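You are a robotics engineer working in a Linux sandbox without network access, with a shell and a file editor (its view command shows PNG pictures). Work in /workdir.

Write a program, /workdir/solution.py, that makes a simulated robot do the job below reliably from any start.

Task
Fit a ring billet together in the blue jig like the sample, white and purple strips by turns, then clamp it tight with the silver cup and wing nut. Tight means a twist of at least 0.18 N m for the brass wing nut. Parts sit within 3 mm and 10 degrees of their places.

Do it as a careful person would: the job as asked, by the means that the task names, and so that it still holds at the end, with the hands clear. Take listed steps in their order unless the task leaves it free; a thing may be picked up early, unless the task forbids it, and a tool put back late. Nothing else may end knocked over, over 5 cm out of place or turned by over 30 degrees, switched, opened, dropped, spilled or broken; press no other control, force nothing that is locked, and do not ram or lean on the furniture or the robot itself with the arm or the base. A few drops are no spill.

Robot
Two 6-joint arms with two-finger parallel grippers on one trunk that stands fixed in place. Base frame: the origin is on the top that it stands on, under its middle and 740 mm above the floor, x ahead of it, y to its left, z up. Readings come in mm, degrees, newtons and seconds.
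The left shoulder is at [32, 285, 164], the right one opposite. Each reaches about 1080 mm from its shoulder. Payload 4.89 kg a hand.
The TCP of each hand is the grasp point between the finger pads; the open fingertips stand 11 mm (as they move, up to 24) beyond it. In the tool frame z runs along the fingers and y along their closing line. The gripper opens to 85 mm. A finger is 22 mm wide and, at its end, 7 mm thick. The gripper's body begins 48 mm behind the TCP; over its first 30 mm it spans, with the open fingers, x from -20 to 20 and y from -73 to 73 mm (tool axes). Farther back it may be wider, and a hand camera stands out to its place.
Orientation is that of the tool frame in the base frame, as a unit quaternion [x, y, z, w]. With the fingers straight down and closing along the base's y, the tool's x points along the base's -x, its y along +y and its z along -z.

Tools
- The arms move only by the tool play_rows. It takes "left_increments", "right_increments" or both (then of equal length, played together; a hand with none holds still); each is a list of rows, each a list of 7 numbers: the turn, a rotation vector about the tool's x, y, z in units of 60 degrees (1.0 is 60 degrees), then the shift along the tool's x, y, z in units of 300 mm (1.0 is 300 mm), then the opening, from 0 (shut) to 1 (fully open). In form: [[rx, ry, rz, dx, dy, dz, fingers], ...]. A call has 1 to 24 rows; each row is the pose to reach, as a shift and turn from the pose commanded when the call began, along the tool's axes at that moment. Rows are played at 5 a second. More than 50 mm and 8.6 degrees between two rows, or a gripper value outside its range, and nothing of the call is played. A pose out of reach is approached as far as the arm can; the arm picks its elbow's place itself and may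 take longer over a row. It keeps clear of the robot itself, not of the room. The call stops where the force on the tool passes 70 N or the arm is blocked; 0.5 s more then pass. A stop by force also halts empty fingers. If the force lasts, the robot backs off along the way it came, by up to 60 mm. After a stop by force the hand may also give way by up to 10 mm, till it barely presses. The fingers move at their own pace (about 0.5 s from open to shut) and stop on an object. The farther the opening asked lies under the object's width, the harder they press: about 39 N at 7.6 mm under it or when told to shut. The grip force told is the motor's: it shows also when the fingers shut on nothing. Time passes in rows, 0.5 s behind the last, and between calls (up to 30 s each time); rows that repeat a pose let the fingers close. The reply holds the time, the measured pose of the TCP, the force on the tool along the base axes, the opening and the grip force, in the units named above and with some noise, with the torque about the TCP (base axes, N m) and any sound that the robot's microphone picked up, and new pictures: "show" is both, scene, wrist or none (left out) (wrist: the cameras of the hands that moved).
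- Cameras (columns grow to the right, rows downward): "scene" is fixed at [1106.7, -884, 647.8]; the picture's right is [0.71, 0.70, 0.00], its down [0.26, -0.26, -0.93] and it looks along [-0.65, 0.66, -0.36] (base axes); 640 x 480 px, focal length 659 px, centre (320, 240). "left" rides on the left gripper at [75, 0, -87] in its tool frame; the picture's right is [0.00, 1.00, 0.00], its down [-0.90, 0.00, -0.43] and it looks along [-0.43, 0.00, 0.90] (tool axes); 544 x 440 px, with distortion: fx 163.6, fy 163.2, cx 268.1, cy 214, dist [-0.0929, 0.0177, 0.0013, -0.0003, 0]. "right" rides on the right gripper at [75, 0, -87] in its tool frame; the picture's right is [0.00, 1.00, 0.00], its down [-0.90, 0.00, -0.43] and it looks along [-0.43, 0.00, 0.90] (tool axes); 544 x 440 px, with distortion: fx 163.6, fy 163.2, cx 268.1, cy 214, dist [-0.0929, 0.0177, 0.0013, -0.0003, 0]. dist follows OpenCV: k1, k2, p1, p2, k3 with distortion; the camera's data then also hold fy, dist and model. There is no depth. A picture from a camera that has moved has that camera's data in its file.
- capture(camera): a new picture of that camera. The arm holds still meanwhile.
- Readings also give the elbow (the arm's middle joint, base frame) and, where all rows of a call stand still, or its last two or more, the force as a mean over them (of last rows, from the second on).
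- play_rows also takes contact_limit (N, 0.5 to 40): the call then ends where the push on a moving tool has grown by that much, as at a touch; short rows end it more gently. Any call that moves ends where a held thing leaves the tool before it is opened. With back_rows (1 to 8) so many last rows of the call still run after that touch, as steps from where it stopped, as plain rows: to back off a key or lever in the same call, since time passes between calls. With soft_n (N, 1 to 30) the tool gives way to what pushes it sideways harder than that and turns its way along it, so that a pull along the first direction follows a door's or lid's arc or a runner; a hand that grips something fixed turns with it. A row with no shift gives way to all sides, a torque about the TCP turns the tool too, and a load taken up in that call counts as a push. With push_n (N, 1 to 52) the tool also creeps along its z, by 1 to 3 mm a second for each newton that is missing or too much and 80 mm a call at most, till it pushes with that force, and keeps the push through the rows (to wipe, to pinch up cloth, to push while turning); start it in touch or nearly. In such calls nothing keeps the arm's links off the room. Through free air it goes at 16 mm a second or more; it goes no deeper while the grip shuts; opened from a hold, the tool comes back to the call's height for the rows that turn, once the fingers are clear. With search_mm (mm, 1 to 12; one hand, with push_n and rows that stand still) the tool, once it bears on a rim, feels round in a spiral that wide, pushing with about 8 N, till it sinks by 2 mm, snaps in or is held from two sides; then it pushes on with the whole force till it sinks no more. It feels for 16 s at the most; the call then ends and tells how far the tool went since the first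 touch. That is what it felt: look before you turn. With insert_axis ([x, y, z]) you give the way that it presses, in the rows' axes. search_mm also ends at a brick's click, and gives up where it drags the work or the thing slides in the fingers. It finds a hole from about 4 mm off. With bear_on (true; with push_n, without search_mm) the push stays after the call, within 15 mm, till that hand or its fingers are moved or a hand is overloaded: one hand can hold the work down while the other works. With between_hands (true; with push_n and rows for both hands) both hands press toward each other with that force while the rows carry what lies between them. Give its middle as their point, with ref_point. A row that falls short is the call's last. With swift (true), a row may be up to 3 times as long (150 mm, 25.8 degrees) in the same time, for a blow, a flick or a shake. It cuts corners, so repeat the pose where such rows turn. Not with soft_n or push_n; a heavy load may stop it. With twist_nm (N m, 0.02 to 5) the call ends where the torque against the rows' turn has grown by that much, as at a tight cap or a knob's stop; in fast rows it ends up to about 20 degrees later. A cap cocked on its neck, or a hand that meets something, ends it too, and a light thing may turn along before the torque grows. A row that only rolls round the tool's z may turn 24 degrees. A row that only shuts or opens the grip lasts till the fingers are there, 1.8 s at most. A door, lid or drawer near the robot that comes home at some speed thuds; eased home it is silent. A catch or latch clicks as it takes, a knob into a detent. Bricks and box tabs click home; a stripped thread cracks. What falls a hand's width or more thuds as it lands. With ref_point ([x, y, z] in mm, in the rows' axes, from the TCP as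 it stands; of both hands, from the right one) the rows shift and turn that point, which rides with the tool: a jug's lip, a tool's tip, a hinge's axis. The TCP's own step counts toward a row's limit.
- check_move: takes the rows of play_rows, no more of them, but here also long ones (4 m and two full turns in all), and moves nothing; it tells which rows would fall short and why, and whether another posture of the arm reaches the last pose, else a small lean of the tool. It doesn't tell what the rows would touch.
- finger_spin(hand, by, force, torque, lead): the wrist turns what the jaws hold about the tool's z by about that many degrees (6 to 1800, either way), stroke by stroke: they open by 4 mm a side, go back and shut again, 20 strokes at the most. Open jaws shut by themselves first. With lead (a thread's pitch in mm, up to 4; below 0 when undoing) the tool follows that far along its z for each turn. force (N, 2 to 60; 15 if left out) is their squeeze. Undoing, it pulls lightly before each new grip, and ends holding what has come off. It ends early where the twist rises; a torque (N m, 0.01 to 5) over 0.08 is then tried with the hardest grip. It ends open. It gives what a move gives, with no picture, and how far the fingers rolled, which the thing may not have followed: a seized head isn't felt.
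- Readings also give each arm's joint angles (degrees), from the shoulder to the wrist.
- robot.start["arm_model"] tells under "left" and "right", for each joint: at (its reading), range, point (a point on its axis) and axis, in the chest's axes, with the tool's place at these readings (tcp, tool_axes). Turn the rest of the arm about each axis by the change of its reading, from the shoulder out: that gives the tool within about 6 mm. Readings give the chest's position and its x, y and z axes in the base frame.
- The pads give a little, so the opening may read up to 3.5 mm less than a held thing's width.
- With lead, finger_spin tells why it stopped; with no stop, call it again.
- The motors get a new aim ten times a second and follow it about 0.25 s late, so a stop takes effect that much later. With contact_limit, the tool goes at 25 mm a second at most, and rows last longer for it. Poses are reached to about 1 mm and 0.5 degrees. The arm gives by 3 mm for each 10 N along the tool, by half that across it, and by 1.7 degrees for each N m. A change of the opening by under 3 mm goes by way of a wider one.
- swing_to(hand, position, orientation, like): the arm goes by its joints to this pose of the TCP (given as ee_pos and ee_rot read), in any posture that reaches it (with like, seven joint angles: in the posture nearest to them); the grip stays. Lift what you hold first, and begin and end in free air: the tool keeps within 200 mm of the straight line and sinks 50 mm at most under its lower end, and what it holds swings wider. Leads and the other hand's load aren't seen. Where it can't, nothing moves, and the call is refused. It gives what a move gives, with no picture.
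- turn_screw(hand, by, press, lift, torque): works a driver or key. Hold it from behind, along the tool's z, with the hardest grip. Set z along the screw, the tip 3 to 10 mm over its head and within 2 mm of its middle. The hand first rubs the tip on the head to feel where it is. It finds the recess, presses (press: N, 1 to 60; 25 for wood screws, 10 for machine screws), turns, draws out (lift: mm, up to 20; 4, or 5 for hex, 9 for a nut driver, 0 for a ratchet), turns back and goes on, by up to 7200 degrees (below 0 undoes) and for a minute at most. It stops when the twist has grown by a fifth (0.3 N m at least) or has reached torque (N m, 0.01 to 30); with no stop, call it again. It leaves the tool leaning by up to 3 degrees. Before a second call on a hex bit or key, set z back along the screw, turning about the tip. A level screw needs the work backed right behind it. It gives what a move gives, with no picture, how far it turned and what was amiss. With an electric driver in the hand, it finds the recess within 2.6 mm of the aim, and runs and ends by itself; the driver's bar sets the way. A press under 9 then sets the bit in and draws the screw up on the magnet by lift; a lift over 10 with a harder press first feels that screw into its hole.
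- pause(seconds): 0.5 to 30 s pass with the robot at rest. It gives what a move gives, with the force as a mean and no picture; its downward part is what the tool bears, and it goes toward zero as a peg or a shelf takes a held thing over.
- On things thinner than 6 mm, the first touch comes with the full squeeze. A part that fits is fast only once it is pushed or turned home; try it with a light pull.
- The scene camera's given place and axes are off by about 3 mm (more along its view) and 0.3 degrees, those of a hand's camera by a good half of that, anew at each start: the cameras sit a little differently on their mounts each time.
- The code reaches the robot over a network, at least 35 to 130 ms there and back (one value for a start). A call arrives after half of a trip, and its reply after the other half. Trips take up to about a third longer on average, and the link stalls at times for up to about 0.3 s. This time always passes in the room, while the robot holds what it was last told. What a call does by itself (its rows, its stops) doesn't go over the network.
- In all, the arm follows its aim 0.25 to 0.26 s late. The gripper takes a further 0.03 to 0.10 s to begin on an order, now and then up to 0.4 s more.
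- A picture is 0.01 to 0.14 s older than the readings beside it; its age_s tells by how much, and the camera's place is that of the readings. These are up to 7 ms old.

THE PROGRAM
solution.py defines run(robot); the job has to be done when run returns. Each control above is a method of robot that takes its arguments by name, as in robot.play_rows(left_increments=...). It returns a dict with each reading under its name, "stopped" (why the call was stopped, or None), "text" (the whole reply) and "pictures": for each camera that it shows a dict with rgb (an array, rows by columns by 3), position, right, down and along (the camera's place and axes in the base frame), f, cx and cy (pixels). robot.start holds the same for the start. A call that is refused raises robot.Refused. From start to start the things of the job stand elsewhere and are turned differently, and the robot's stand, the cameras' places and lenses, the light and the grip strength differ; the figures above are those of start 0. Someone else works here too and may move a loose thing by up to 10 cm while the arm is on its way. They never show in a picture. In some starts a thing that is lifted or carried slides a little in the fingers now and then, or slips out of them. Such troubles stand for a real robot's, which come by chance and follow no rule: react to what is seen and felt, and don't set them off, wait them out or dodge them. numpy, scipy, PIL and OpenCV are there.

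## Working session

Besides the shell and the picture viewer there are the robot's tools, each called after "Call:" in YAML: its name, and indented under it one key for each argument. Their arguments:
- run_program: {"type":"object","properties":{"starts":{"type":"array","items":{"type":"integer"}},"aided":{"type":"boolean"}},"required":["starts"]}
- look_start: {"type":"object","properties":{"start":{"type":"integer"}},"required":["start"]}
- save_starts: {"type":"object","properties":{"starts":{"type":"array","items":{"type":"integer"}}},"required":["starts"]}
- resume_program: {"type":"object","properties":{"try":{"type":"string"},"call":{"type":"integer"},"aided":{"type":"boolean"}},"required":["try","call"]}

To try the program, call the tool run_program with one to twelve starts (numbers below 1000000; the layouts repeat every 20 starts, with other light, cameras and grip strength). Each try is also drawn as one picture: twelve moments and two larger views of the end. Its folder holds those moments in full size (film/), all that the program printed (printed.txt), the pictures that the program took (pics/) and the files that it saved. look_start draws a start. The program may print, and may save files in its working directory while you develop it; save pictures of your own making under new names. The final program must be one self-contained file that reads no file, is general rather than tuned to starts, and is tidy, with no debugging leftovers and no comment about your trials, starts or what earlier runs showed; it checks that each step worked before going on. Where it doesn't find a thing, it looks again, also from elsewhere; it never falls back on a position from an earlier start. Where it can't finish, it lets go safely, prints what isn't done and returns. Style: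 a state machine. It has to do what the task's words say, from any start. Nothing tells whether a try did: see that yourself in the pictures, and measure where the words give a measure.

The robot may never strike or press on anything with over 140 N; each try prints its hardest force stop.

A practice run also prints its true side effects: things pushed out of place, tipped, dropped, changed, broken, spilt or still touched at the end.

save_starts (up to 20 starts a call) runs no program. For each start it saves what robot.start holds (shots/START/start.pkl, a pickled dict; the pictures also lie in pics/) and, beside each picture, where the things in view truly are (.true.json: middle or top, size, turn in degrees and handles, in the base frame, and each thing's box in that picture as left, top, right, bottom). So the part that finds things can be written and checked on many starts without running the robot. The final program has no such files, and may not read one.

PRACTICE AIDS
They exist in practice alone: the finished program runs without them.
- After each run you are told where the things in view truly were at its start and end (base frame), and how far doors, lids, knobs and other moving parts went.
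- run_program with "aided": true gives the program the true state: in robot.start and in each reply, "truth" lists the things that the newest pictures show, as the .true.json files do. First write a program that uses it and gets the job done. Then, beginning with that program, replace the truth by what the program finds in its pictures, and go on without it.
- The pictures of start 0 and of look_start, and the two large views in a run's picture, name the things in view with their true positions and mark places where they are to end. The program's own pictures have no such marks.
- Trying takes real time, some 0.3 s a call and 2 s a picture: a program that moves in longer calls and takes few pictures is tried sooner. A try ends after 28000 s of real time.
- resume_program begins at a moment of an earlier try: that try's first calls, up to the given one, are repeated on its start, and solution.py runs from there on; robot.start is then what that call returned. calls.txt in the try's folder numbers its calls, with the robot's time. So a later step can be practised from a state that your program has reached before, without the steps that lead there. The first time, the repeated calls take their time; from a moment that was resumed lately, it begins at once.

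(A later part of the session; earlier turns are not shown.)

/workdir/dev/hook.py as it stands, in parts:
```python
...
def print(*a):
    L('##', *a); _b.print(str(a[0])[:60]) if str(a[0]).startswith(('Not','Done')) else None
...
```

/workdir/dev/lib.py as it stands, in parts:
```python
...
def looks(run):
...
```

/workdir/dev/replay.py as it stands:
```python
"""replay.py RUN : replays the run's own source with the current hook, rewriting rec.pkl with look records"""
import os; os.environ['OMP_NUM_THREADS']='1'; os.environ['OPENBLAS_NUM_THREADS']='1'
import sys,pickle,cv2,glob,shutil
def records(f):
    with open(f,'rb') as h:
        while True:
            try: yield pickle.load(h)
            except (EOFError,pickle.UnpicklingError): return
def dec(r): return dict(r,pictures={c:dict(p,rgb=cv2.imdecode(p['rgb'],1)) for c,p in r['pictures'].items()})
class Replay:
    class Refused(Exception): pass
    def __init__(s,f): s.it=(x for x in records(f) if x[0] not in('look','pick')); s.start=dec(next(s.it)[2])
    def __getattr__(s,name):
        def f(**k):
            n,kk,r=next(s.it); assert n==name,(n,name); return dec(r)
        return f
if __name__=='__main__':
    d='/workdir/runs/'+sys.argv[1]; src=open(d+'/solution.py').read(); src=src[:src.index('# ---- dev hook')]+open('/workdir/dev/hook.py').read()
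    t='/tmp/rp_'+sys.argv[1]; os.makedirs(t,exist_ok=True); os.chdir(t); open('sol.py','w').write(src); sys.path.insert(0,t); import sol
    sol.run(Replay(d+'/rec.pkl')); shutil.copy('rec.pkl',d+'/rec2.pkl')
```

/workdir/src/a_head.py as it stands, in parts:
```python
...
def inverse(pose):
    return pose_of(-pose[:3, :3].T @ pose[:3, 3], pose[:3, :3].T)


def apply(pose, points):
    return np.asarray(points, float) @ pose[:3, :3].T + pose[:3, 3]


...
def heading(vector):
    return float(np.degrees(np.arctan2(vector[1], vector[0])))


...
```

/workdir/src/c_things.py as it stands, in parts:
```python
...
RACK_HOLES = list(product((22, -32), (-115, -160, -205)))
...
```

```bash
cd /workdir && cat src/h_job.py
```

```text
# ---------------------------------------------------------------------------------------------
# The job, as a state machine: each state is a method of Job that returns the next state.
# ---------------------------------------------------------------------------------------------

TWIST_NEEDED, TWIST_WANTED = 0.18, 0.30  # N m
WING_ROOM = 52.0                         # an opening at which the fingers pass round the nut's wings
MOST_SETBACKS = 10
PROBES = 0.8 * np.array([(0, 0), (0, 0), (1, 0), (-1, 0), (0, 1), (0, -1)])
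SURVEY_STATIONS = ((365, 185, 303), (440, 300, 240), (420, 30, 240), (300, -120, 240))
CALIBRATION_STATIONS = ((-75, 45, 0), (-10, 90, 25), (10, -40, -15), (75, 45, 0), (40, 90, 15), (-40, 90, 15))


class State(Enum):
    CALIBRATE = auto()
    SURVEY = auto()
    CHOOSE = auto()
    FIND = auto()
    PICK = auto()
    PUT_DOWN = auto()
    REVIEW_JIG = auto()
    AIM = auto()
    INSERT = auto()
    CHECK = auto()
    PRESS = auto()
    START_NUT = auto()
    SCREW = auto()
    TIGHTEN = auto()
    INSPECT = auto()
    WITHDRAW = auto()
    END = auto()


class Blocked(Exception):
    """An arm did not get where it was sent."""


class Dropped(Exception):
    """The held part has left the fingers."""


class Job:
    def __init__(self, robot):
        self.link, self.bench = Link(robot), Bench()
        self.arms = [Arm(self.link, name) for name in HANDS]
        self.planner = Planner(self.bench, self.arms)
        pictures = robot.start["pictures"]
        self.cameras = {arm.name: Camera(pictures[arm.name], arm.tool) for arm in self.arms}
        self.cameras["scene"] = Camera(pictures["scene"], np.eye(4))
        self.arm, self.part = self.arms[0], self.bench.core
        self.grasp = self.goal = self.doubted = None
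        self.views, self.first_views = [], []
        self.surveys = self.misses = 0
        self.twist = 0.0

    def run(self):
        state = State.CALIBRATE
        while state is not State.END:
            try:
                state = getattr(self, state.name.lower())()
            except Dropped:
                state = self.lost("it slipped out of the fingers", strayed=True)
            except (Blocked, self.link.robot.Refused) as trouble:
                remedy = State.PUT_DOWN if self.holding() else state if state is State.CALIBRATE else State.SURVEY
                state = State.END if state is State.WITHDRAW else self.setback(f"a move failed ({trouble})", remedy)
        undone = [f"a {part.kind.name} is not in place" for part in self.bench.parts if not part.fitted]
        undone += ["the wing nut is not tight"] * (self.twist < TWIST_NEEDED)
        print("Not done: " + "; ".join(undone) if undone else f"Done: billet clamped with {self.twist:.2f} N m")

    # Helpers ---------------------------------------------------------------------------------

    def setback(self, what, remedy):
        print(f"{self.part.kind.name}: {what}")
        self.part.setbacks += 1
        return remedy if self.part.setbacks <= MOST_SETBACKS else State.WITHDRAW

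    def go(self, arm, tool):
        """Park the other arm and take this one to the pose."""
        for each, target in [(other, other.parked) for other in self.arms if other is not arm] + [(arm, tool)]:
            stopped = each.travel(target)
            self.mind_load()
            if distance(each.tool, target) > 10 or turn_between(each.tool, target) > 5:
                self.planner.shunned.append((each, target))
                raise Blocked(stopped or f"the {each.name} arm fell short")
        self.arm = arm

    def holding(self):
        return any(arm.load for arm in self.arms)

    def mind_load(self):
        if self.holding() and self.grasp.arm.width < 2.5:
            self.grasp.arm.load = []
            raise Dropped

    def look(self, arm=None):
        """A view from the arm's camera, or else from the scene camera."""
        name, carrier = (arm.name, arm.tool) if arm else ("scene", np.eye(4))
        hands = [each.shoulder_body(each.tool) for each in self.arms]
        hands += ([(finger_shape(round(arm.width)), arm.tool)] if arm
                  else [(hand_shape(round(each.width)), each.tool) for each in self.arms])
        return View(self.link.picture(name), self.cameras[name], carrier, hands, self.bench.floor_under)

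    def look_closely(self, spot):
        """Take views of a spot from two sides with a free hand, and from the scene camera."""
        self.views = []
        for aside in (50, -50):
            viewpoint = self.planner.viewpoint(spot, (170, 200, 240, 300), aside, [arm for arm in self.arms if not arm.load])
            if viewpoint:
                self.go(*viewpoint)
                self.views.append(self.look(self.arm))
        self.views.append(self.look())

    def look_at_jig(self):
        """Bring the poses of the jig and of the billet in it up to date; False if they are not in sight."""
        bench = self.bench
        for _ in range(2):
            before = bench.jig
            self.look_closely(apply(before, CORE_TOP * Z))
            if bench.follow_jig(self.views) and distance(before, bench.jig) < 10:
                if bench.core.fitted and self.part in bench.strips:
                    bench.follow_billet(self.views)
                return True
        return False

    def let_go(self, opening):
        self.arm.grip(opening)
        self.arm.load = []
        self.arm.move(self.arm.tool @ shift(z=-APPROACH), step=15.0)

    def lost(self, what, strayed=False):
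        self.part.forget(strayed)
        return self.setback(what, State.SURVEY)

    def seated(self):
        part = self.part
        part.pose[2, 3] = self.bench.jig[2, 3] + part.kind.seat
        part.fitted, part.strayed = True, False
        print(f"{part.kind.name}: in place")
        return State.CHOOSE

    def look_from(self, arm, tool):
        """The view from the arm at this pose; with the arm parked, the scene camera's."""
        self.go(arm, tool)
        return self.look(None if tool is arm.parked else arm)

    def take_stock(self, views):
        """Find the strips in the rack and every part whose place is unknown."""
        self.bench.read_rack(views)
        for part in self.bench.parts:
            if part.pose is None:
                part.pose, *part.leads = self.bench.search(part, views) or [None]

    # States ----------------------------------------------------------------------------------

    def calibrate(self):
        """Find the board and the jig, and calibrate the cameras by looking at them from several sides."""
        bench, stations, views = self.bench, [], []

        def visit(arm, tool):
            stations.append((arm, tool))
            views.append(self.look_from(arm, tool))

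        ahead, outward, height = SURVEY_STATIONS[self.part.setbacks % 3]
        for arm in self.arms:
            visit(arm, shift(ahead, -arm.inward * outward, height) @ DOWN)
            bench.board, bench.jig = find_board(views), find_jig(views)
            if bench.board is None or bench.jig is None:
                return self.setback("the board and the jig are not in sight", State.CALIBRATE)
            facing = pose_of(bench.jig[:3, 3]) @ turn(Z, heading(bench.jig[:3, 3] - arm.shoulder) / 2)
            tools = [facing @ turn(Z, yaw) @ shift(beyond, 0, 160) @ turn(Y, pitch) @ DOWN
                     for yaw, beyond, pitch in CALIBRATION_STATIONS]
            for tool in [tool for tool in tools if self.planner.reaches(arm, tool)][:4]:
                visit(arm, tool)
        visit(self.arm, self.arm.parked)
        bench.board, bench.jig = calibrate(views, bench.board, bench.jig)
        if min(support(JIG, bench.jig, [view], [(BOARD, bench.board)]) for view in views) < SURE:
            return self.setback("the pictures disagree about the jig", State.CALIBRATE)
        self.first_views = list(zip(stations, views))
        self.take_stock(views)
        return State.CHOOSE

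    def survey(self):
        """Look over the bench again from the first places, to see what has changed, and from new ones."""
        bench, part = self.bench, self.part
        views = []
        for station, before in self.first_views:
            station[0].opening = 85.0
            views.append(self.look_from(*station))
            views[-1].before = before
        bench.compared = [] if self.surveys % 2 else views.copy()  # a part that fell back on its place shows no change
        self.surveys += 1
        ahead, outward, height = SURVEY_STATIONS[self.surveys % len(SURVEY_STATIONS)]
        for arm in [] if bench.sought_by_change(part) else self.arms:
            tool = shift(ahead, -arm.inward * outward, height) @ DOWN
            if self.planner.reaches(arm, tool):
                views.append(self.look_from(arm, tool))
        if not bench.follow_jig(views):
            return self.setback("the jig is not in sight", State.SURVEY)
        if part.strayed and bench.find_in_jig(part, views)[0] > 1.2 * SURE:
            return State.CHECK
        self.take_stock(views)
        return State.CHOOSE

    def choose(self):
        """Take up the next part: the core, white and purple strips by turns, the cup, the nut."""
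        part = next((part for part in self.bench.parts if not part.fitted), None)
        if part is None:
            return State.INSPECT
        if part is not self.part:
            self.part, self.surveys, self.misses = part, 0, 0
        return State.PICK if part.racked else State.FIND

    def find(self):
        """Look closely where the part seems to be, and then at the other places where it may be."""
        bench, part, sightings = self.bench, self.part, [(0, None)]
        while part.pose is not None and sightings[-1][0] < SURE and len(sightings) < 4:
            spot = apply(part.pose, part.kind.shape.middle)
            self.look_closely(spot)
            sightings.append(bench.locate(part, spot, self.views, tries=8))
            if sightings[-1][0] < SURE and not part.strayed:
                part.leads = [*bench.search(part, self.views)[:1], *part.leads] if len(sightings) == 2 else part.leads
            part.pose, *part.leads = part.leads or [None]
        score, part.pose = max(sightings, key=lambda entry: entry[0])
        return State.PICK if score > (LIKELY if bench.sought_by_change(part) else SURE) else self.lost("not found")

    def pick(self):
        part, shape = self.part, self.part.kind.shape
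        plan = next(filter(None, (self.planner.grasp(part, lays) for lays in (None, *part.kind.lays_from(part.pose)))), None)
        if plan is None:
            return self.lost("no room to grasp it")
        self.grasp, part.pose = plan
        arm, on_part, bodies = self.grasp.arm, inverse(self.grasp.held), self.bench.bodies(part)
        arm.opening = self.grasp.opening
        tool = part.pose @ on_part
        self.go(arm, tool @ shift(z=-APPROACH))

        seen_twice = self.doubted is not None and np.linalg.norm(self.doubted - apply(part.pose, shape.middle)) < 3
        if not part.racked and not seen_twice:
            score, pose = locate_near(part.kind, part.pose, [self.look(arm), self.look()], bodies)
            if score < LIKELY or distance(pose, part.pose) > 3:
                self.doubted = apply(part.pose, shape.middle)
                return self.setback("it is no longer there", State.FIND)
        self.doubted = None

        arm.settle(tool @ shift(z=-30), slack=1.0)
        if arm.feel(tool, step=4.0) and distance(arm.tool, tool) > 4:
            self.let_go(arm.opening)
            return self.lost("the fingers met something on the way to it")
        arm.grip(0.0)
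        if arm.width < 2.5 or abs(arm.width - self.grasp.width) > (8 if self.grasp.lays else 4):
            self.planner.shunned += [(arm, tool)] if self.grasp.lays else []
            self.let_go(self.grasp.opening)
            return self.lost("the grasp missed")

        error = inverse(arm.tool) @ tool
        self.grasp.held = shift(error[0, 3], 0, error[2, 3]) @ turn(Y, turn_of(error)[1]) @ self.grasp.held
        arm.load, part.pose, part.racked, part.strayed = [(shape, self.grasp.held)], None, False, False
        self.surveys = 0
        arm.move(shift(z=30) @ arm.tool, step=10.0)
        self.mind_load()
        return State.PUT_DOWN if self.grasp.lays else State.AIM

    def put_down(self):
        """Put the held part on a free spot, upright if it can stand, to be grasped anew."""
        arm, part = self.grasp.arm, self.part
        for self.grasp.lays in part.kind.lays_from(arm.tool @ self.grasp.held):
            plan = self.planner.release(part, self.grasp, arm.posture(arm.tool)[5])
            if plan:
                break
        else:
            return self.setback("no room to put it down", State.WITHDRAW)
        goal = plan[1][0]
        tool = goal @ inverse(self.grasp.held)
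        self.go(arm, shift(z=20) @ tool)
        arm.feel(shift(z=-1) @ tool, step=2.0, force=3.0)
        self.mind_load()
        self.let_go(self.grasp.width + RELEASE_GAP)
        part.pose = goal
        return self.setback("put down for a better grasp", State.FIND)

    def review_jig(self):
        """With a part in one hand, have the other look where its seat is now."""
        return State.AIM if self.look_at_jig() else self.setback("the jig is not in sight", State.PUT_DOWN)

    def aim(self):
        """Carry the part over the jig, and see how it lies in the fingers."""
        arm, part, grasp, bench = self.grasp.arm, self.part, self.grasp, self.bench
        for looks in range(4):
            plan = self.planner.release(part, grasp, arm.posture(arm.tool)[5])
            if plan is None:
                break
            seat, lift = plan[1]
            self.goal = shift(z=lift) @ seat
            hover = shift(z=TRAVEL_HEIGHT - seat[2, 3]) @ seat @ inverse(grasp.held)
            if looks and distance(arm.tool, hover) < 15 and turn_between(arm.tool, hover) < 8:
                return State.INSERT

            shown = []
            for tool in self.planner.side_shows(arm, hover, self.cameras["scene"].mount[:3, 3]) + [hover]:
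                self.go(arm, tool)
                shown.append((arm.tool, self.look()))
            views = [view.carried(arm.tool @ inverse(tool), part.kind.tint) for tool, view in shown] + [self.look(arm)]
            score, pose = locate_held(part.kind, arm.tool @ grasp.held, arm.tool, views)
            if score > SURE / 2:
                grasp.held = inverse(arm.tool) @ pose
                arm.load = [(part.kind.shape, grasp.held)]
            if not bench.jig_is_there(views[-2:]):
                return self.setback("the jig has moved", State.REVIEW_JIG)
        return State.PUT_DOWN

    def insert(self):
        """Lower the part into its seat by touch; where it lands on an edge, lift it and try a little aside."""
        arm, kind, held, bench = self.arm, self.part.kind, self.grasp.held, self.bench
        height, depth = kind.entry, bench.height(self.goal)
        outward = (self.goal - bench.jig)[:2, 3] / SLOT_RADIUS

        def tool_for(level, aside=(0, 0)):
            return shift(*aside, level - depth) @ self.goal @ inverse(held)

        arm.settle(tool_for(STUD_TOP + 10), slack=1.0)
        self.mind_load()
        for aside in [] if arm.feel(tool_for(height + 3), step=4.0) else PROBES * (1 + self.misses % 3):
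            arm.settle(tool_for(height + 3, aside + 0.6 * outward * (height > COLLAR_TOP + 3)))
            arm.feel(tool_for(depth, aside / 2), step=2.0 if kind is WING_NUT else 3.0)
            self.mind_load()
            height = bench.height(arm.tool @ held)
            if height < depth + 2:
                break
        self.mind_load()
        if height > max(kind.caught, depth + 2):
            self.misses += 1
            return self.setback("it missed its seat", State.REVIEW_JIG)
        if kind is WING_NUT:
            return State.START_NUT
        self.let_go(self.grasp.width + RELEASE_GAP)
        return State.CHECK

    def check(self):
        """See whether the part sits home in the jig, and whether the strips put in before it still do."""
        part, bench = self.part, self.bench
        part.pose = None
        if not self.look_at_jig():
            return self.lost("the jig is not in sight", strayed=True)
        score, part.pose = bench.find_in_jig(part, self.views)
        for strip in bench.missing_strips(self.views) if part in bench.strips else []:
            strip.forget(strayed=True)
        if score < (LIKELY if part in bench.strips else SURE):
            return self.lost("it is not in the jig", strayed=True)
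        if part is bench.nut:
            return State.SCREW
        if bench.height(part.pose) > part.kind.seat + 2.5:
            return self.setback("it stands proud", State.PRESS)
        return self.seated()

    def press(self):
        """Push a part that stands proud home with the fingertips."""
        arm, part = self.arm, self.part
        opening, top = (0 if part in self.bench.strips else 14), part.kind.shape.corners[:, 2].max()
        outward = unit((part.pose - self.bench.jig)[:3, 3] * (1, 1, 0)) * (opening == 0)
        spot = part.pose[:3, 3] + 5 * outward + (top + fingertip(opening)) * Z
        tool = min((pose_of(spot) @ turn(Z, heading(outward) + yaw) @ DOWN for yaw in (0, 180)),
                   key=lambda tool: abs(arm.posture(tool)[5]))
        home = shift(z=part.kind.seat - self.bench.height(part.pose)) @ tool
        arm.opening = opening
        self.go(arm, shift(z=15) @ tool)
        arm.settle(shift(z=8) @ tool)
        arm.feel(shift(z=-2) @ home, force=12.0)
        is_home = abs(arm.tool[2, 3] - home[2, 3]) < 2.5
        self.let_go(opening)
        return self.seated() if is_home else State.CHECK

    def start_nut(self):
        """Turn the nut under a light push till it sinks onto the stud."""
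        arm, nut, bench = self.arm, self.part, self.bench
        arm.play([about(bench.jig, -angle) @ arm.tool for angle in range(8, 185, 8)], push_n=4, twist_nm=0.25)
        pose = arm.tool @ self.grasp.held
        self.mind_load()
        if bench.height(pose) > STUD_TOP - 3:
            self.misses += 1
            arm.feel(shift(z=10) @ arm.tool)
            return self.setback("it did not take the thread", State.AIM)
        self.let_go(WING_ROOM)
        return State.CHECK

    def grip_nut(self):
        """Take hold of the nut's hub with the wrist wound back; returns whether the hub is in the fingers."""
        arm, nut, jig = self.arm, self.part, self.bench.jig
        height = max(self.bench.height(nut.pose), NUT_SEAT) + 3.5 + fingertip(16)
        tool = pose_of(jig[:3, 3] + height * Z) @ turn(Z, heading(nut.pose[:, 0])) @ DOWN
        roll = wrap(arm.posture(tool)[5] - (ROLL_LIMIT - 90), 180) + ROLL_LIMIT - 90
        arm.roll(roll - arm.posture(arm.tool)[5])
        tool = about(jig, roll - arm.posture(tool)[5]) @ tool
        if distance(arm.tool, tool) > 5:
            arm.feel(tool, step=5.0)
        arm.settle(tool)
        arm.grip(0.0)
        return abs(arm.width - 16) < 3

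    def screw(self):
        """Give the nut half a turn."""
        arm, nut, bench = self.arm, self.part, self.bench
        if not self.grip_nut() or bench.height(nut.pose) < NUT_SEAT - 3:
            self.let_go(WING_ROOM)
            return self.setback("it does not run down as it should", State.CHECK)
        before = arm.posture(arm.tool)[5]
        stopped = arm.roll(-180, push_n=4, twist_nm=0.2)
        turned = before - arm.posture(arm.tool)[5]
        nut.pose = shift(z=-THREAD_PITCH * turned / 360) @ about(bench.jig, -turned) @ nut.pose
        if stopped:
            return State.TIGHTEN
        arm.grip(WING_ROOM)
        return State.SCREW

    def tighten(self):
        """Turn on in small steps, reading the steady twist after each."""
        arm, nut, twists = self.arm, self.part, []
        while arm.posture(arm.tool)[5] > 5 - ROLL_LIMIT:
            arm.play([arm.tool @ turn(Z, 5)] * 5)
            nut.pose = about(self.bench.jig, -5) @ nut.pose
            twists.append(arm.reading("wrist_torque")[2])
            if twists[-1] >= TWIST_WANTED or sum(twist > TWIST_NEEDED + 0.05 for twist in twists) >= 4:
                self.twist, nut.fitted = twists[-1], True
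                self.let_go(WING_ROOM)
                return State.INSPECT
        self.let_go(WING_ROOM)
        return self.setback("not tight at the end of the stroke", State.CHECK)

    def inspect(self):
        """See that the nut is tight down on the cup, not jammed above it."""
        nut = self.bench.nut
        self.look_at_jig()
        score, nut.pose = self.bench.find_in_jig(nut, self.views)
        nut.fitted = score > LIKELY and abs(self.bench.height(nut.pose) - NUT_SEAT) < 3
        return State.WITHDRAW

    def withdraw(self):
        """Put down what is still held, and take both hands clear."""
        if self.holding():
            self.put_down()
        for arm in sorted(self.arms, key=lambda arm: arm is not self.arm):
            arm.travel(arm.parked)
        return State.END


def run(robot):
    Job(robot).run()
```

```bash
cd /workdir && cat dev/hook.py dev/lib.py dev/ed.py dev/x2.py dev/tr.py dev/sb.sh dev/lg.sh; ls runs | tail -30; ls dev
```

```text
# ---- dev hook (not part of the final program) ----
import pickle as _pk, time as _t, builtins as _b, traceback as _tb, os as _os
np.set_printoptions(precision=1, suppress=True, linewidth=220)
_LOG = None
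def L(*a):
    _b.print(*a, file=_LOG, flush=True)
def print(*a):
    L('##', *a); _b.print(str(a[0])[:60]) if str(a[0]).startswith(('Not','Done')) else None
class Rec:
    def __init__(s, robot):
        s._r = robot; s.start = robot.start; s.Refused = robot.Refused; s.n = 0; s.truth = robot.start.get('truth', []); s.f = open('rec.pkl', 'wb'); s.put('start', {}, robot.start)
    def put(s, name, k, r):
        r = dict(r); r['pictures'] = {c: dict(p, rgb=cv2.imencode('.png', np.asarray(p['rgb']))[1]) for c, p in (r.get('pictures') or {}).items()}
        _pk.dump((name, k, r), s.f); s.f.flush()
    def __getattr__(s, name):
        def f(**k):
            r = getattr(s._r, name)(**k); s.n += 1; s.put(name, k, r); note(s, name, k, r)
            return r
        return f
def note(s, name, k, r):
    if r.get('truth'): s.truth = r['truth']
    if name == 'play_rows':
        h = 'left' if 'left_increments' in k else 'right'; o = {a: b for a, b in k.items() if 'incr' not in a}
        ex = [l[:110] for l in r['text'].split('\n') if not l.startswith(('time_s', 'left', 'right', 'chest', 'hardest', 'stops so')) and 'as much as was asked' not in l]
        if set(o) - {'contact_limit'} or r['stopped'] or any('rows' not in l[:24] for l in ex) or abs(r[h + '_wrist_torque'][2]) > .08 or np.linalg.norm(r[h + '_ft_force']) > 4:
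            L('     c%d' % s.n, h[0], r[h + '_ee_pos'], 'F', r[h + '_ft_force'], 'Tz', r[h + '_wrist_torque'][2], 'w', r[h + '_gripper_width'], o, 'STOP' if r['stopped'] else '', ex)
def ps(kind, p):
    if p is None: return 'None'
    c = apply(p, kind.shape.middle); s = '%s tilt %.1f yaw %.1f' % (c, tilt_of(p), heading(p[:, 0]))
    T = [t for t in _R.truth if kind.name.split()[0] in t['name'].split()]
    if T:
        t = min(T, key=lambda t: np.linalg.norm(c - t['centre'])); s += ' | err %s tilt %s yaw %s' % (c - t['centre'], t['tilt'], t['yaw'])
    return s
def _wrap(owner, name, after):
    f = owner[name] if isinstance(owner, dict) else getattr(owner, name)
    def g(*a, **k):
        t0 = _t.process_time(); r = f(*a, **k); m = after(r, *a, **k)
        if m: L('   ', name, m, '(%.1fs)' % (_t.process_time() - t0))
        return r
    owner.__setitem__(name, g) if isinstance(owner, dict) else setattr(owner, name, g)
def _state(name):
    f = getattr(Job, name)
    def g(self):
        _ST[0] = name; L('%s %s c%d t=%.0f real=%.0f cpu=%.0f' % (name.upper(), self.part.kind.name, _R.n, self.link.readings.get('time_s', -1), _t.time() - _T0, _t.process_time())); return f(self)
    setattr(Job, name, g)
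def _snap(job):
    b = job.bench
    return dict(board=b.board, jig=b.jig, parts=[(None if p.pose is None else p.pose.copy(), p.racked, p.fitted) for p in b.parts], part=b.parts.index(job.part),
                state=_ST[0], n=_R.n, mounts={k: c.mount for k, c in job.cameras.items()}, held=job.grasp and job.grasp.held, arm=job.arm.name,
                strayed=job.part.strayed, last={k: v for k, v in job.link.readings.items() if k not in ('pictures', 'text', 'truth')})
_ST = [None]
def instrument():
    look = Job.look
    def look2(self, *a, **k):
        v = look(self, *a, **k); _pk.dump(('look', _snap(self), None), _R.f); _R.f.flush(); return v
    Job.look = look2
    pick = Job.pick
    def pick2(self):
        _pk.dump(('pick', dict(_snap(self), truth=_R.truth), None), _R.f); return pick(self)
    Job.pick = pick2
    for st in State:
        if st is not State.END: _state(st.name.lower())
    _wrap(Bench, 'locate', lambda r, b, part, *a, **k: '%s %.2f %s' % (part.kind.name, r[0], ps(part.kind, r[1])))
    _wrap(Bench, 'find_in_jig', lambda r, b, part, *a, **k: '%.2f h=%.1f %s' % (r[0], b.height(r[1]), ps(part.kind, r[1])))
    _wrap(Bench, 'follow_billet', lambda r, b, *a: ps(BLACK_CORE, b.core.pose))
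    _wrap(Bench, 'follow_jig', lambda r, b, v: '%s %s %.2f' % (r, b.jig[:3, 3], support(JIG, b.jig, v, [(BOARD, b.board)] + b.standing())))
    _wrap(Bench, 'jig_is_there', lambda r, b, *a: '' if r else 'NO')
    _wrap(globals(), 'locate_near', lambda r, kind, pose, *a: '%.2f d=%.1f %s' % (r[0], distance(pose, r[1]), ps(kind, r[1])))
    _wrap(Bench, 'read_rack', lambda r, b, *a: str([p.kind.name[0] for p in b.strips if p.racked]))
    _wrap(globals(), 'locate_held', lambda r, kind, pose, tool, *a: '%.2f d=%s %s %s' % (r[0], (inverse(tool) @ r[1] - inverse(tool) @ pose)[:3, 3], turn_of(inverse(tool) @ r[1] @ inverse(pose) @ tool), ps(kind, r[1])))
    _wrap(globals(), 'calibrate', lambda r, v, *a: '%s %s %s' % (r[0][:2, 3], r[1][:2, 3], ' '.join('%.2f' % support(JIG, r[1], [x], [(BOARD, r[0])]) for x in v)))
    _wrap(Planner, 'grasp', lambda r, pl, part, lays: 'none' if r is None else '%s jig=%s w=%s/%s at %s pitch %.0f posture %s' % (r[0].arm.name, lays is None, r[0].width, r[0].opening, inverse(r[0].held)[:3, 3], tool_tilt(inverse(r[0].held)), r[0].arm.posture(r[1] @ inverse(r[0].held))))
_T0 = _t.time()
def run(robot):
    global _LOG, _R
    _LOG = open('log.txt', 'w'); _R = Rec(robot); instrument()
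    try: (globals().get('trial') or (lambda r: Job(r).run()))(_R)
    except Exception: L(_tb.format_exc()); _b.print(_tb.format_exc()[-300:])
import os; os.environ['OMP_NUM_THREADS']='1'; os.environ['OPENBLAS_NUM_THREADS']='1'
import glob,time,sys,pickle
from show import *
for f in sorted(glob.glob('/workdir/src/*.py')): exec(compile(open(f).read(),f,'exec'))
np.set_printoptions(precision=2,suppress=True,linewidth=200)
def ee(last,h): return pose_of(last[h+'_ee_pos'],Rotation.from_quat(last[h+'_ee_rot']).as_matrix())
def mkviews(S):
    cams={}
    for s in S:
        h=s['cam']; car=np.eye(4) if h=='scene' else ee(s['last'],h)
        if h not in cams: cams[h]=Camera(s['pic'],car)
        s['v']=View(s['pic'],cams[h],car,[a.shoulder_body(a.tool) for a in fake_arms(s['last'])]+([(hand_shape(round(s['last'][g+'_gripper_width'])),ee(s['last'],g)) for g in HANDS] if h=='scene' else [(finger_shape(round(s['last'][h+'_gripper_width'])),car)]),lambda p: BENCH[0].floor_under(p)); s['v'].pic=s['pic']
    return cams
def aspic(v): return dict(v.pic,position=v.pose[:3,3],right=v.pose[:3,0],down=v.pose[:3,1],along=v.pose[:3,2])
def overlay(v,shape,pose,bodies=[],n=300,gamma=.8,half=None):
    P,_=v.outline(shape,pose,bodies); uv=v.project(apply(pose,P)); C=v.project(apply(pose,shape.corners)); c=(C.min(0)+C.max(0))/2; half=half or (C.max(0)-C.min(0)).max()*.6+6
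    k=n/2/half; M=np.array([[k,0,n/2-k*c[0]],[0,k,n/2-k*c[1]]])
    im=cv2.warpAffine(v.pic['rgb'][:,:,::-1].copy(),M,(n,n),flags=cv2.INTER_CUBIC); im=(255*(im/255.)**gamma).astype('u1')
    for p in uv*k+M[:,2]:
        if 0<=p[0]<n-1 and 0<=p[1]<n-1: cv2.circle(im,tuple(p.round().astype(int)),1,(0,255,0),-1)
    return im
def tru(s,name): return [t for t in s['rep'].get('truth',[]) if name in t['name']]
RUNS=('009_start23','009_start25','009_start28','009_start34','009_start36','009_start39')
def calibrated(run):
    S=load(run); cams=mkviews(S)
    sv=[s['v'] for s in S if s['tag']=='survey' and s['cam']!='scene'] or [S[0]['v'],S[8]['v']]
    jig=find_jig(sv); board=find_board(sv)
    board,jig=calibrate([s['v'] for s in S if s['tag'] in('cal','survey')],board,jig)
    B=BENCH[0]=Bench(); B.board,B.jig=board,jig
    return S,cams,board,jig
def truth_of(S,name):
    for s in S:
        if tru(s,name): return tru(s,name)[0]
BENCH=[None]
def fake_arms(last):
    import types
    l=types.SimpleNamespace(readings=last); return [Arm(l,h) for h in HANDS]
from replay import records,dec
import types
class Look(types.SimpleNamespace):
    def bench(s):
        B=Bench(); B.board,B.jig=s.board,s.jig
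        for p,(pose,r,f) in zip(B.parts,s.parts): p.pose,p.racked,p.fitted=(None if pose is None else pose.copy()),r,f
        return B
    def view(s,B=None):
        B=B or s.bench(); pic=dict(s.pic,rgb=cv2.imdecode(s.pic['rgb'],1)); h=s.cam
        job=Job.__new__(Job); job.bench=B; job.link=types.SimpleNamespace(readings=s.last,picture=lambda n:pic); job.arms=[Arm(job.link,g) for g in HANDS]
        job.cameras={k:types.SimpleNamespace(mount=m) for k,m in s.mounts.items()}
        v=job.look(None if h=='scene' else job.arms[HANDS.index(h)]); v.pic=pic; return v
    def tool(s): return ee(s.last,s.arm)
def looks(run):
    d='/workdir/runs/'+run; f=d+'/rec2.pkl' if os.path.exists(d+'/rec2.pkl') else d+'/rec.pkl'; out=[]
    for name,k,r in records(f):
        if name=='capture': cap=k['camera'],r
        if name=='look': out.append(Look(cam=cap[0],pic=cap[1]['pictures'][cap[0]],truth=cap[1].get('truth',[]),run=run,i=len(out),**k))
    c=next((l for l in out if l.state!='calibrate'),out[-1])
    for l in out:
        if l.state=='calibrate': l.mounts,l.board,l.jig=c.mounts,c.board,c.jig
    return out
def crop(v,img,shape,pose,n=300,half=None):
    C=v.project(apply(pose,shape.corners)); c=(C.min(0)+C.max(0))/2; half=half or (C.max(0)-C.min(0)).max()*.6+6
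    k=n/2/half; M=np.array([[k,0,n/2-k*c[0]],[0,k,n/2-k*c[1]]])
    if img.ndim==2: img=np.dstack([np.uint8(np.clip(img,0,1)*255)]*3)
    return cv2.warpAffine(np.ascontiguousarray(img[:,:,::-1]),M,(n,n),flags=cv2.INTER_CUBIC)
def save(name,T,w): cv2.imwrite('/workdir/v/%s.png'%name,tile(T,w))
def picks(run): return [Look(run=run,**k) for name,k,r in records('/workdir/runs/%s/rec.pkl'%run) if name=='pick']
def survey_of(run,n0):
    """bench, part and views of the first survey at or after call n0"""
    Ls=looks(run); cal=[l for l in Ls if l.state=='calibrate']; i=[l.i for l in Ls if l.state=='survey' and l.n>=n0][0]; ls=[]
    while Ls[i].state=='survey': ls.append(Ls[i]); i+=1
    B=ls[-1].bench(); V=[l.view(B) for l in ls]
    for v,c in zip(V,cal): v.before=c.view(B)
    B.compared=V[:len(cal)]; part=B.parts[ls[0].part]; part.strayed=ls[0].strayed
    return B,part,V
def sub(f,*pairs):
    f='/workdir/'+(f if '/' in f else 'src/'+f); s=open(f).read()
    for a,b in pairs:
        assert s.count(a)>=1,(f,a)
        s=s.replace(a,b)
    open(f,'w').write(s)
def between(f,a,b,new):
    f='/workdir/'+(f if '/' in f else 'src/'+f); s=open(f).read(); i=s.index(a); j=s.index(b,i+1) if b else len(s)
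    open(f,'w').write(s[:i]+new+s[j:])
def trial(robot):
    """drops by opening the fingers on the way"""
    rng=np.random.default_rng(); job=Job(robot); B=job.bench
    due={int(i):int(rng.choice([0,0,0,0,1])) for i in rng.choice(POOL,NDROP,replace=False)}; L('DUE',due)
    play=Arm.play
    def play2(self,poses,**o):
        i=B.parts.index(job.part)
        if not(self.load and i in due and _ST[0] in('aim','insert') and not o): return play(self,poses,**o)
        if due[i]: due[i]-=1; return play(self,poses,**o)
        del due[i]; k=int(rng.integers(0,max(len(poses)-3,1))); ways=inverse(self.tool)@np.array((poses+poses[-1:]*2)[:min(k+2,24)])
        rows=[np.r_[turn_of(w)/60,w[:3,3]/300,min((self.width+14)/85,1)*(j>=len(ways)-2)].tolist() for j,w in enumerate(ways)]
        self.link.call('play_rows',**{self.name+'_increments':rows}); L('   FORCED DROP at',self.tool[:3,3]); self.grip(0)
        L('   lies',[(t['centre'],t['tilt'],t['yaw']) for t in _R.truth if job.part.kind.name.split()[0] in t['name'].split() and (t['tilt']>3 or 'strip' not in t['name'])])
        return 'the held thing left the tool'
    Arm.play=play2
    pick=Job.pick; jig_at=int(rng.integers(0,9)) if MOVEJIG else -1
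    def pick2(self):
        nonlocal jig_at
        s=pick(self)
        if s is State.AIM and rng.random()<SLIDE:
            d=rng.uniform(-1,1,3)*(4,5,12); self.grasp.held=shift(d[0],0,d[1]+14)@turn(Y,d[2])@shift(z=-14)@self.grasp.held; L('   FAKE SLIDE',d)
        if s is State.AIM and B.parts.index(self.part)==jig_at:
            jig_at=-1; m=about(B.jig,rng.uniform(-30,30))@shift(*rng.uniform(-1,1,2)*rng.choice([8,45])); B.jig=m@B.jig; L('   FAKE JIG',B.jig[:3,3])
            for p in B.parts:
                if p.fitted: p.pose=m@p.pose
        return s
    Job.pick=pick2
    Job.screw=lambda self: State.WITHDRAW
    job.run()
"""tr.py RUN c0 c1 name... : tool readings and truth per call"""
import sys,numpy as np
from replay import records
run,a,b=sys.argv[1],int(sys.argv[2]),int(sys.argv[3]); names=sys.argv[4:]; n=0; last={}
for name,k,r in records('/workdir/runs/%s/rec.pkl'%run):
    if name in('look','pick','start'): continue
    n+=1
    if a<=n<=b and name!='capture':
        h='left' if 'left_increments' in k or k.get('camera')=='left' else 'right'
        T=[(t['name'].split()[0],t['centre'],t['tilt'],t['yaw']) for t in r.get('truth',[]) if any(x in t['name'] for x in names)]
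        new=[t for t in T if str(t) not in last]; last.update({str(t):1 for t in T})
        print(n,name[:4],h[0],r[h+'_ee_pos'],r[h+'_ft_force'],r[h+'_gripper_width'],'STOP' if r.get('stopped') else '',*new)
#!/bin/bash
# sb.sh NNN : setbacks per try
for r in /workdir/runs/$1_start*; do echo "== ${r##*/}"; grep -e '^##' -e FORCED -e 'FAKE JIG' -e ' lies ' -e Error $r/log.txt | grep -v 'in place$' | sed 's/## //; s/ strip//; s/  */ /g; s/\.0//g; s/it slipped out of the fingers/slipped/; s/FORCED DROP at.*/FD/' | cut -c1-70 | uniq -c | sed 's/^ *1 //; s/^ *//' | tr '\n' ';'; echo; done
#!/bin/bash
# lg.sh RUN : short log
grep -v -e CHOOSE -e follow_jig.True /workdir/runs/$1/log.txt | sed "s/{'contact_limit': [0-9.]*}//; s/ real=.*//; s/ ([0-9.]*s)//; s/  */ /g; s/ \[\]$//; s/\[ /[/g; s/ \]/]/g; s/ strip//" | cut -c1-${2:-170}
011_start41
011_start42
011_start45
012_start41
012_start42
012_start45
012_start47
013_start43
013_start47
013_start48
013_start51
013_start54
013_start56
013_start59
013_start60
014_start47
014_start62
014_start66
015_start64
015_start69
015_start70
015_start72
015_start73
015_start78
016_start81
016_start85
016_start86
016_start92
016_start95
016_start97
base.py
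cal_004_start1_left.pkl
cal_004_start1_right.pkl
cal_004_start4_left.pkl
cal_004_start4_right.pkl
e1.py
e2.py
e3.py
e4.py
e5.py
e6.py
e7.py
e8.py
ed.py
hook.py
lg.sh
lib.py
lib0.py
poses.pkl
replay.py
sb.sh
sheet0.py
show.py
t1.py
t10.py
t11.py
t12.py
t13.py
t14.py
t15.py
t16.py
t17.py
t18.py
t19.py
t2.py
t20.py
t21.py
t22.py
t23.py
t24.py
t3.py
t4.py
t5.py
t6.py
t7.py
t8.py
t9.py
tr.py
x1.py
x2.py
```

```bash
cd /workdir/dev && python3 tr.py 016_start86 605 630 wing; ./lg.sh 016_start86 200 | grep -n -A32 'PICK wing nut c6[01]' | head -60
```

```text
605 play r [216.3, 153.3, 169.6] [0.2, 0.1, 0.9] 85.2  ('brass', [261.0, 257.0, 19.0], 0, -118.0)
607 play r [558.9, -285.2, 402.9] [0.4, -0.1, -0.1] 85.2 
609 play l [315.5, 303.3, 100.5] [0.4, -0.4, -0.1] 85.4 
611 play l [316.5, 208.4, 101.8] [0.3, 0.3, 0.1] 85.4 
614 play l [558.9, 287.0, 402.8] [-0.1, 0.4, 0.1] 85.4 
615 play r [261.2, 256.9, 83.7] [0.0, 0.8, 0.1] 32.2 
618 play r [260.7, 255.9, 66.1] [-0.4, 0.4, 0.2] 32.2 
619 play r [261.5, 257.7, 65.1] [0.4, -0.4, -0.7] 32.2 
620 play r [260.4, 256.6, 49.6] [-0.2, -0.2, 0.4] 32.2 
621 play r [261.7, 257.0, 34.9] [0.3, 0.1, 0.2] 32.2 
622 play r [261.7, 256.9, 34.9] [0.3, 0.3, -0.6] 16.2 
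623 play r [260.5, 256.9, 65.0] [0.7, -0.7, 0.5] 0.1  ('brass', [255.0, 259.0, 19.0], 0, -118.0)
624 play r [260.5, 257.1, 66.5] [-0.8, 0.0, -0.5] 0.1 STOP
625 play r [558.9, -287.2, 400.9] [-0.2, -0.2, -0.4] 0.1 
626 play l [364.8, 185.2, 303.1] [0.0, -0.5, -0.1] 85.4 
628 play l [219.8, 69.2, 169.1] [-0.1, -0.3, 0.5] 85.4 
630 play l [302.2, 54.2, 169.5] [-0.8, -0.2, 0.8] 85.4 
242:PICK wing nut c613 t=1002
243- grasp right jig=True w=16/32 at [-0. 0. 26.8] pitch 0 posture [62.6 693.5 113.8 0. 0. -0.2]
244- locate_near 0.38 d=0.5 [261.5 257.1 19.] tilt 0.0 yaw 62.3 | err [0.5 0.1 0.] tilt 0 yaw -118.0
245-## wing nut: it slipped out of the fingers
246-SURVEY wing nut c623 t=1021
247- c624 r [260.5, 257.1, 66.5] F [-0.8, 0.0, -0.5] Tz 0.02 w 0.1 {} STOP ['stopped in row 1 (right hand): the held thing left the tool; the commanded pose is now the measured one']
248-## wing nut: a move failed (stopped in row 1 (right hand): the held thing left the tool; the commanded pose is now the measured one)
249-SURVEY wing nut c624 t=1022
250- find_in_jig 0.00 h=98.5 [232.3 109.9 117.5] tilt 0.0 yaw 51.8 | err [-22.7 -149.1 98.5] tilt 0 yaw -118.0
251- read_rack
252- locate wing nut 0.36 [255.5 259.7 19.] tilt 0.0 yaw 62.8 | err [0.5 0.7 -0.] tilt 0 yaw -118.0
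253-FIND wing nut c648 t=1059
254- locate wing nut 0.37 [255. 259.1 19.] tilt 0.0 yaw 62.7 | err [-0. 0.1 0.] tilt 0 yaw -118.0
255-PICK wing nut c653 t=1071
256- grasp right jig=True w=16/32 at [-0. 0. 26.8] pitch 0 posture [63.1 694. 113.8 0. 0. -0.5]
257- locate_near 0.36 d=0.7 [255.6 259.5 19.] tilt 0.0 yaw 62.7 | err [0.6 0.5 0.] tilt 0 yaw -118.0
258-## wing nut: it slipped out of the fingers
259-SURVEY wing nut c662 t=1088
260- c663 r [256.1, 260.6, 69.0] F [-1.1, 0.0, 2.0] Tz -0.02 w 0.1 {} STOP ['stopped in row 1 (right hand): the held thing left the tool; the commanded pose is now the measured one']
261-## wing nut: a move failed (stopped in row 1 (right hand): the held thing left the tool; the commanded pose is now the measured one)
262-SURVEY wing nut c663 t=1088
263- find_in_jig 0.00 h=98.8 [232. 109.9 117.8] tilt 0.0 yaw 52.5 | err [-17. -151.1 98.8] tilt 0 yaw -115.0
264- read_rack
265- locate wing nut 0.37 [248.9 261.4 19.] tilt 0.0 yaw 65.2 | err [-0.1 0.4 -0.] tilt 0 yaw -115.0
266-FIND wing nut c687 t=1125
267- locate wing nut 0.37 [248.7 261.3 19.] tilt 0.0 yaw 65.5 | err [-0.3 0.3 0.] tilt 0 yaw -115.0
268-PICK wing nut c692 t=1137
269- grasp right jig=True w=16/23 at [-0. -0. 31.3] pitch 0 posture [63.7 694.3 118.3 0. -0. 1.8]
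270- locate_near 0.34 d=0.3 [248.9 261.6 19.] tilt 0.0 yaw 65.3 | err [-0.1 0.6 0.] tilt 0 yaw -115.0
271- FAKE SLIDE [-1.5 4.9 -3.6]
272-AIM wing nut c701 t=1155
273- locate_held 0.25 d=[2.2 0. -4.5] [0. 7. 0.] [233. 110.4 153.8] tilt 6.9 yaw -156.9 | err [-1. -0.6 -0.2] tilt 3 yaw 23.0
274-INSERT wing nut c704 t=1160
```

```bash
cd /workdir/dev && cat > t25.py <<'E'
import sys
from replay import records
run=sys.argv[1]; want=set(map(int,sys.argv[2:])); n=0
for name,k,r in records('/workdir/runs/%s/rec.pkl'%run):
    if name in('look','pick','start'): continue
    n+=1
    if n in want:
        print(n,name,{a:(len(b) if isinstance(b,list) else b) for a,b in k.items()}); print('   ',[l for l in r['text'].split('\n') if not l.startswith(('left','chest'))])
E
python3 t25.py 016_start86 622 623 661 662 700 701; grep -h "slipped" -B3 ../runs/01[2-6]*/log.txt | grep -A3 -e PICK -e locate_near | grep -B2 slipped | cut -c1-140
```

```text
622 play_rows {'right_increments': 1}
    ['time_s: 1019.2', 'right_ee_pos: [261.7, 256.9, 34.9]', 'right_ee_rot: [-0.518, 0.855, 0.001, 0.0]', 'right_ft_force: [0.3, 0.3, -0.6]', 'right_mean force: [0.03, -0.11, -0.35]', 'right_wrist_torque: [-0.01, 0.01, -0.01]', 'right_gripper_width: 16.2', 'right_grasp_force: 41.8', 'right_joint angles: [62.4, 38.9, 0.0, 84.8, 123.8, 89.9, 0.0]', 'right_elbow: [181.0, -180.5, 495.9]', "right joints allow a turn about the tool's z of: [170.0, -170.0]"]
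623 play_rows {'right_increments': 5}
    ['time_s: 1020.8', 'right_ee_pos: [260.5, 256.9, 65.0]', 'right_ee_rot: [-0.518, 0.855, 0.001, 0.0]', 'right_ft_force: [0.7, -0.7, 0.5]', 'right_wrist_torque: [-0.02, -0.04, 0.02]', 'right_gripper_width: 0.1', 'right_grasp_force: 33.9', 'right_joint angles: [62.5, 36.7, 0.0, 83.5, 120.4, 89.9, 0.1]', 'right_elbow: [172.1, -190.0, 504.8]', "right joints allow a turn about the tool's z of: [170.0, -170.0]"]
661 play_rows {'right_increments': 1}
    ['time_s: 1086.3', 'right_ee_pos: [254.5, 259.5, 36.2]', 'right_ee_rot: [-0.523, 0.853, -0.001, 0.004]', 'right_ft_force: [0.9, 0.4, 0.8]', 'right_mean force: [0.08, -0.07, -0.07]', 'right_wrist_torque: [0.01, -0.01, 0.03]', 'right_gripper_width: 16.2', 'right_grasp_force: 42.3', 'right_joint angles: [63.2, 38.8, 0.0, 84.8, 123.9, 90.3, 0.2]', 'right_elbow: [171.3, -182.1, 495.8]', "right joints allow a turn about the tool's z of: [170.0, -170.0]"]
662 play_rows {'right_increments': 4}
    ['time_s: 1087.7', 'right_ee_pos: [255.7, 259.8, 66.5]', 'right_ee_rot: [-0.523, 0.853, -0.001, 0.004]', 'right_ft_force: [-0.2, 0.4, 0.0]', 'right_wrist_torque: [-0.07, 0.01, -0.02]', 'right_gripper_width: 0.1', 'right_grasp_force: 33.0', 'right_joint angles: [63.1, 36.8, 0.0, 83.3, 120.4, 90.3, 0.1]', 'right_elbow: [170.6, -192.6, 505.3]', "right joints allow a turn about the tool's z of: [170.0, -170.0]"]
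700 play_rows {'right_increments': 1}
    ['time_s: 1153.5', 'right_ee_pos: [249.2, 261.0, 40.4]', 'right_ee_rot: [-0.538, 0.843, -0.002, 0.001]', 'right_ft_force: [-0.2, 0.1, -0.6]', 'right_mean force: [0.09, 0.03, -0.18]', 'right_wrist_torque: [-0.02, 0.0, 0.0]', 'right_gripper_width: 16.6', 'right_grasp_force: 41.7', 'right_joint angles: [63.6, 38.6, 0.0, 84.4, 123.0, 90.3, -1.4]', 'right_elbow: [172.7, -180.5, 493.7]', "right joints allow a turn about the tool's z of: [170.0, -170.0]"]
701 play_rows {'right_increments': 5}
    ['time_s: 1155.1', 'right_ee_pos: [249.2, 260.8, 70.5]', 'right_ee_rot: [-0.538, 0.843, -0.002, 0.001]', 'right_ft_force: [-0.5, -1.1, -1.0]', 'right_wrist_torque: [0.01, 0.01, 0.02]', 'right_gripper_width: 16.6', 'right_grasp_force: 42.3', 'right_joint angles: [63.6, 36.5, 0.0, 83.0, 119.5, 90.3, -1.4]', 'right_elbow: [165.6, -189.9, 505.0]', "right joints allow a turn about the tool's z of: [170.0, -170.0]"]
AIM wing nut c270 t=387 real=470 cpu=64
     c271 l [263.0, 87.9, 170.5] F [-0.4, -0.1, 0.4] Tz 0.03 w 0.0 {} STOP ['heard: thud', 'stopped in row 10 (left hand): the held thing le
## wing nut: it slipped out of the fingers
--
    grasp right jig=True w=16/32 at [-0.   0.  26.8] pitch 0 posture [ 62.6 693.5 113.8   0.    0.   -0.2] (0.0s)
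    locate_near 0.38 d=0.5 [261.5 257.1  19. ] tilt 0.0 yaw 62.3 | err [0.5 0.1 0. ] tilt 0 yaw -118.0 (0.6s)
## wing nut: it slipped out of the fingers
--
    grasp right jig=True w=16/32 at [-0.   0.  26.8] pitch 0 posture [ 63.1 694.  113.8   0.    0.   -0.5] (0.0s)
    locate_near 0.36 d=0.7 [255.6 259.5  19. ] tilt 0.0 yaw 62.7 | err [0.6 0.5 0. ] tilt 0 yaw -118.0 (0.6s)
## wing nut: it slipped out of the fingers
--
    locate_near 0.47 d=0.2 [446.5 121.1   7.5] tilt 0.0 yaw -0.9 | err [ 0.5  0.1 -0.5] tilt 0 yaw -126.0 (0.6s)
     c313 l [446.8, 120.8, 55.7] F [-0.3, 0.4, 0.1] Tz -0.02 w 0.0 {} STOP ['stopped in row 5 (left hand): the held thing left the tool; the
## cup: it slipped out of the fingers
```

```bash
cd /workdir/dev && ./sb.sh 016; cat > t26.py <<'E'
from lib import *
for run in ('016_start81','016_start92','016_start95','015_start64','015_start69','015_start70','015_start72','015_start73','016_start85','016_start86','016_start97'):
    Ls=looks(run); seen={}
    for l in Ls:
        if l.board is None: continue
        for t in l.truth:
            if 'strip' in t['name'] and 'sample' not in t['name']:
                c=apply(inverse(l.board),t['centre']); d=[np.hypot(c[0]-x,c[1]-y) for x,y in RACK_HOLES]; k=int(np.argmin(d))
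                if d[k]<12 and 42<c[2]<50 and (1<t['tilt']<179 or d[k]>1.5):
                    key=(k,tuple(t['centre']),t['tilt'])
                    seen.setdefault(key,[t['name'][:6],(c[:2]-RACK_HOLES[k]).round(1),t['yaw'],round(heading(l.board[:,0])),[]])[-1].append(l.i)
    for k,v in seen.items(): print(run,k,v[:4],v[4][0],v[4][-1])
E
python3 t26.py
```

```text
== 016_start81
FAKE JIG [316.5 77.9 9. ];purple: the jig has moved;FD;lies [([254, -99, 46], 10, 90)];white: slipped;5 white: not found;white: the grasp missed;2 white: not found;white: the grasp missed;white: not found;Not done: a white is not in place; a purple strip is not in place; a c;
== 016_start85
FAKE JIG [332. 68.3 9. ];white: the jig has moved;FD;lies [([467, 91, 8], 0, -56)];cup: slipped;FD;lies [([461, 159, 10], 0, 83)];wing nut: slipped;Not done: a wing nut is not in place; the wing nut is not tight;
== 016_start86
FD;lies [([425, 86, 18], 90, -34)];core: slipped;purple: put down for a better grasp;purple: slipped;white: put down for a better grasp;FD;lies [([343, -210, 4], 90, -161)];white: slipped;FAKE JIG [234.4 110. 9. ];white: the jig has moved;purple: put down for a better grasp;purple: the grasp missed;purple: put down for a better grasp;purple: it is no longer there;purple: put down for a better grasp;FD;lies [([364, 147, 8], 0, -42)];cup: slipped;FD;lies [([261, 257, 19], 0, -118)];2 wing nut: slipped;wing nut: a move failed (stopped in row 1 (right hand): the held thing;wing nut: slipped;wing nut: a move failed (stopped in row 1 (right hand): the held thing;Not done: a wing nut is not in place; the wing nut is not tight;
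== 016_start92
white: put down for a better grasp;FD;lies [];purple: slipped;FD;lies [([242, -68, 13], 90, -61)];white: slipped;white: put down for a better grasp;FD;lies [([253, -196, 46], 6, 90)];purple: slipped;4 purple: not found;purple: the grasp missed;purple: not found;purple: the grasp missed;3 purple: not found;Not done: a purple is not in place; a cup is not in place; a wing nut ;
== 016_start95
FD;lies [([365, 16, 13], 90, -7)];white: slipped;FD;lies [([354, -104, 46], 10, 90), ([312, 106, 91], 11, 117)];purple: slipped;6 purple: not found;purple: it is no longer there;purple: the grasp missed;2 purple: not found;Not done: a purple is not in place; a white strip is not in place; a p;
== 016_start97
FD;lies [([276, 53, 55], 0, -55)];core: slipped;FAKE JIG [265.1 60.1 9. ];FD;lies [];white: slipped;white: it missed its seat;cup: slipped;cup: not found;FD;lies [([446, 121, 8], 0, -124)];cup: slipped;cup: not found;FD;lies [([396, 216, 10], 0, -86)];wing nut: slipped;Not done: a wing nut is not in place; the wing nut is not tight;
016_start81 (4, (254.0, -99.0, 46.0), 10) ['white ', array([3.7, 1. ]), 90.0, 0] 52 250
016_start92 (5, (253.0, -196.0, 46.0), 6) ['purple', array([ 2.5, -0.9]), 90.0, 0] 90 252
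016_start95 (1, (354.0, -104.0, 46.0), 10) ['purple', array([-0.4, -3.5]), 90.0, 0] 22 197
016_start97 (2, (302.0, -144.0, 46.0), 0) ['white ', array([-1.7,  1.3]), 88.0, 0] 32 59
```

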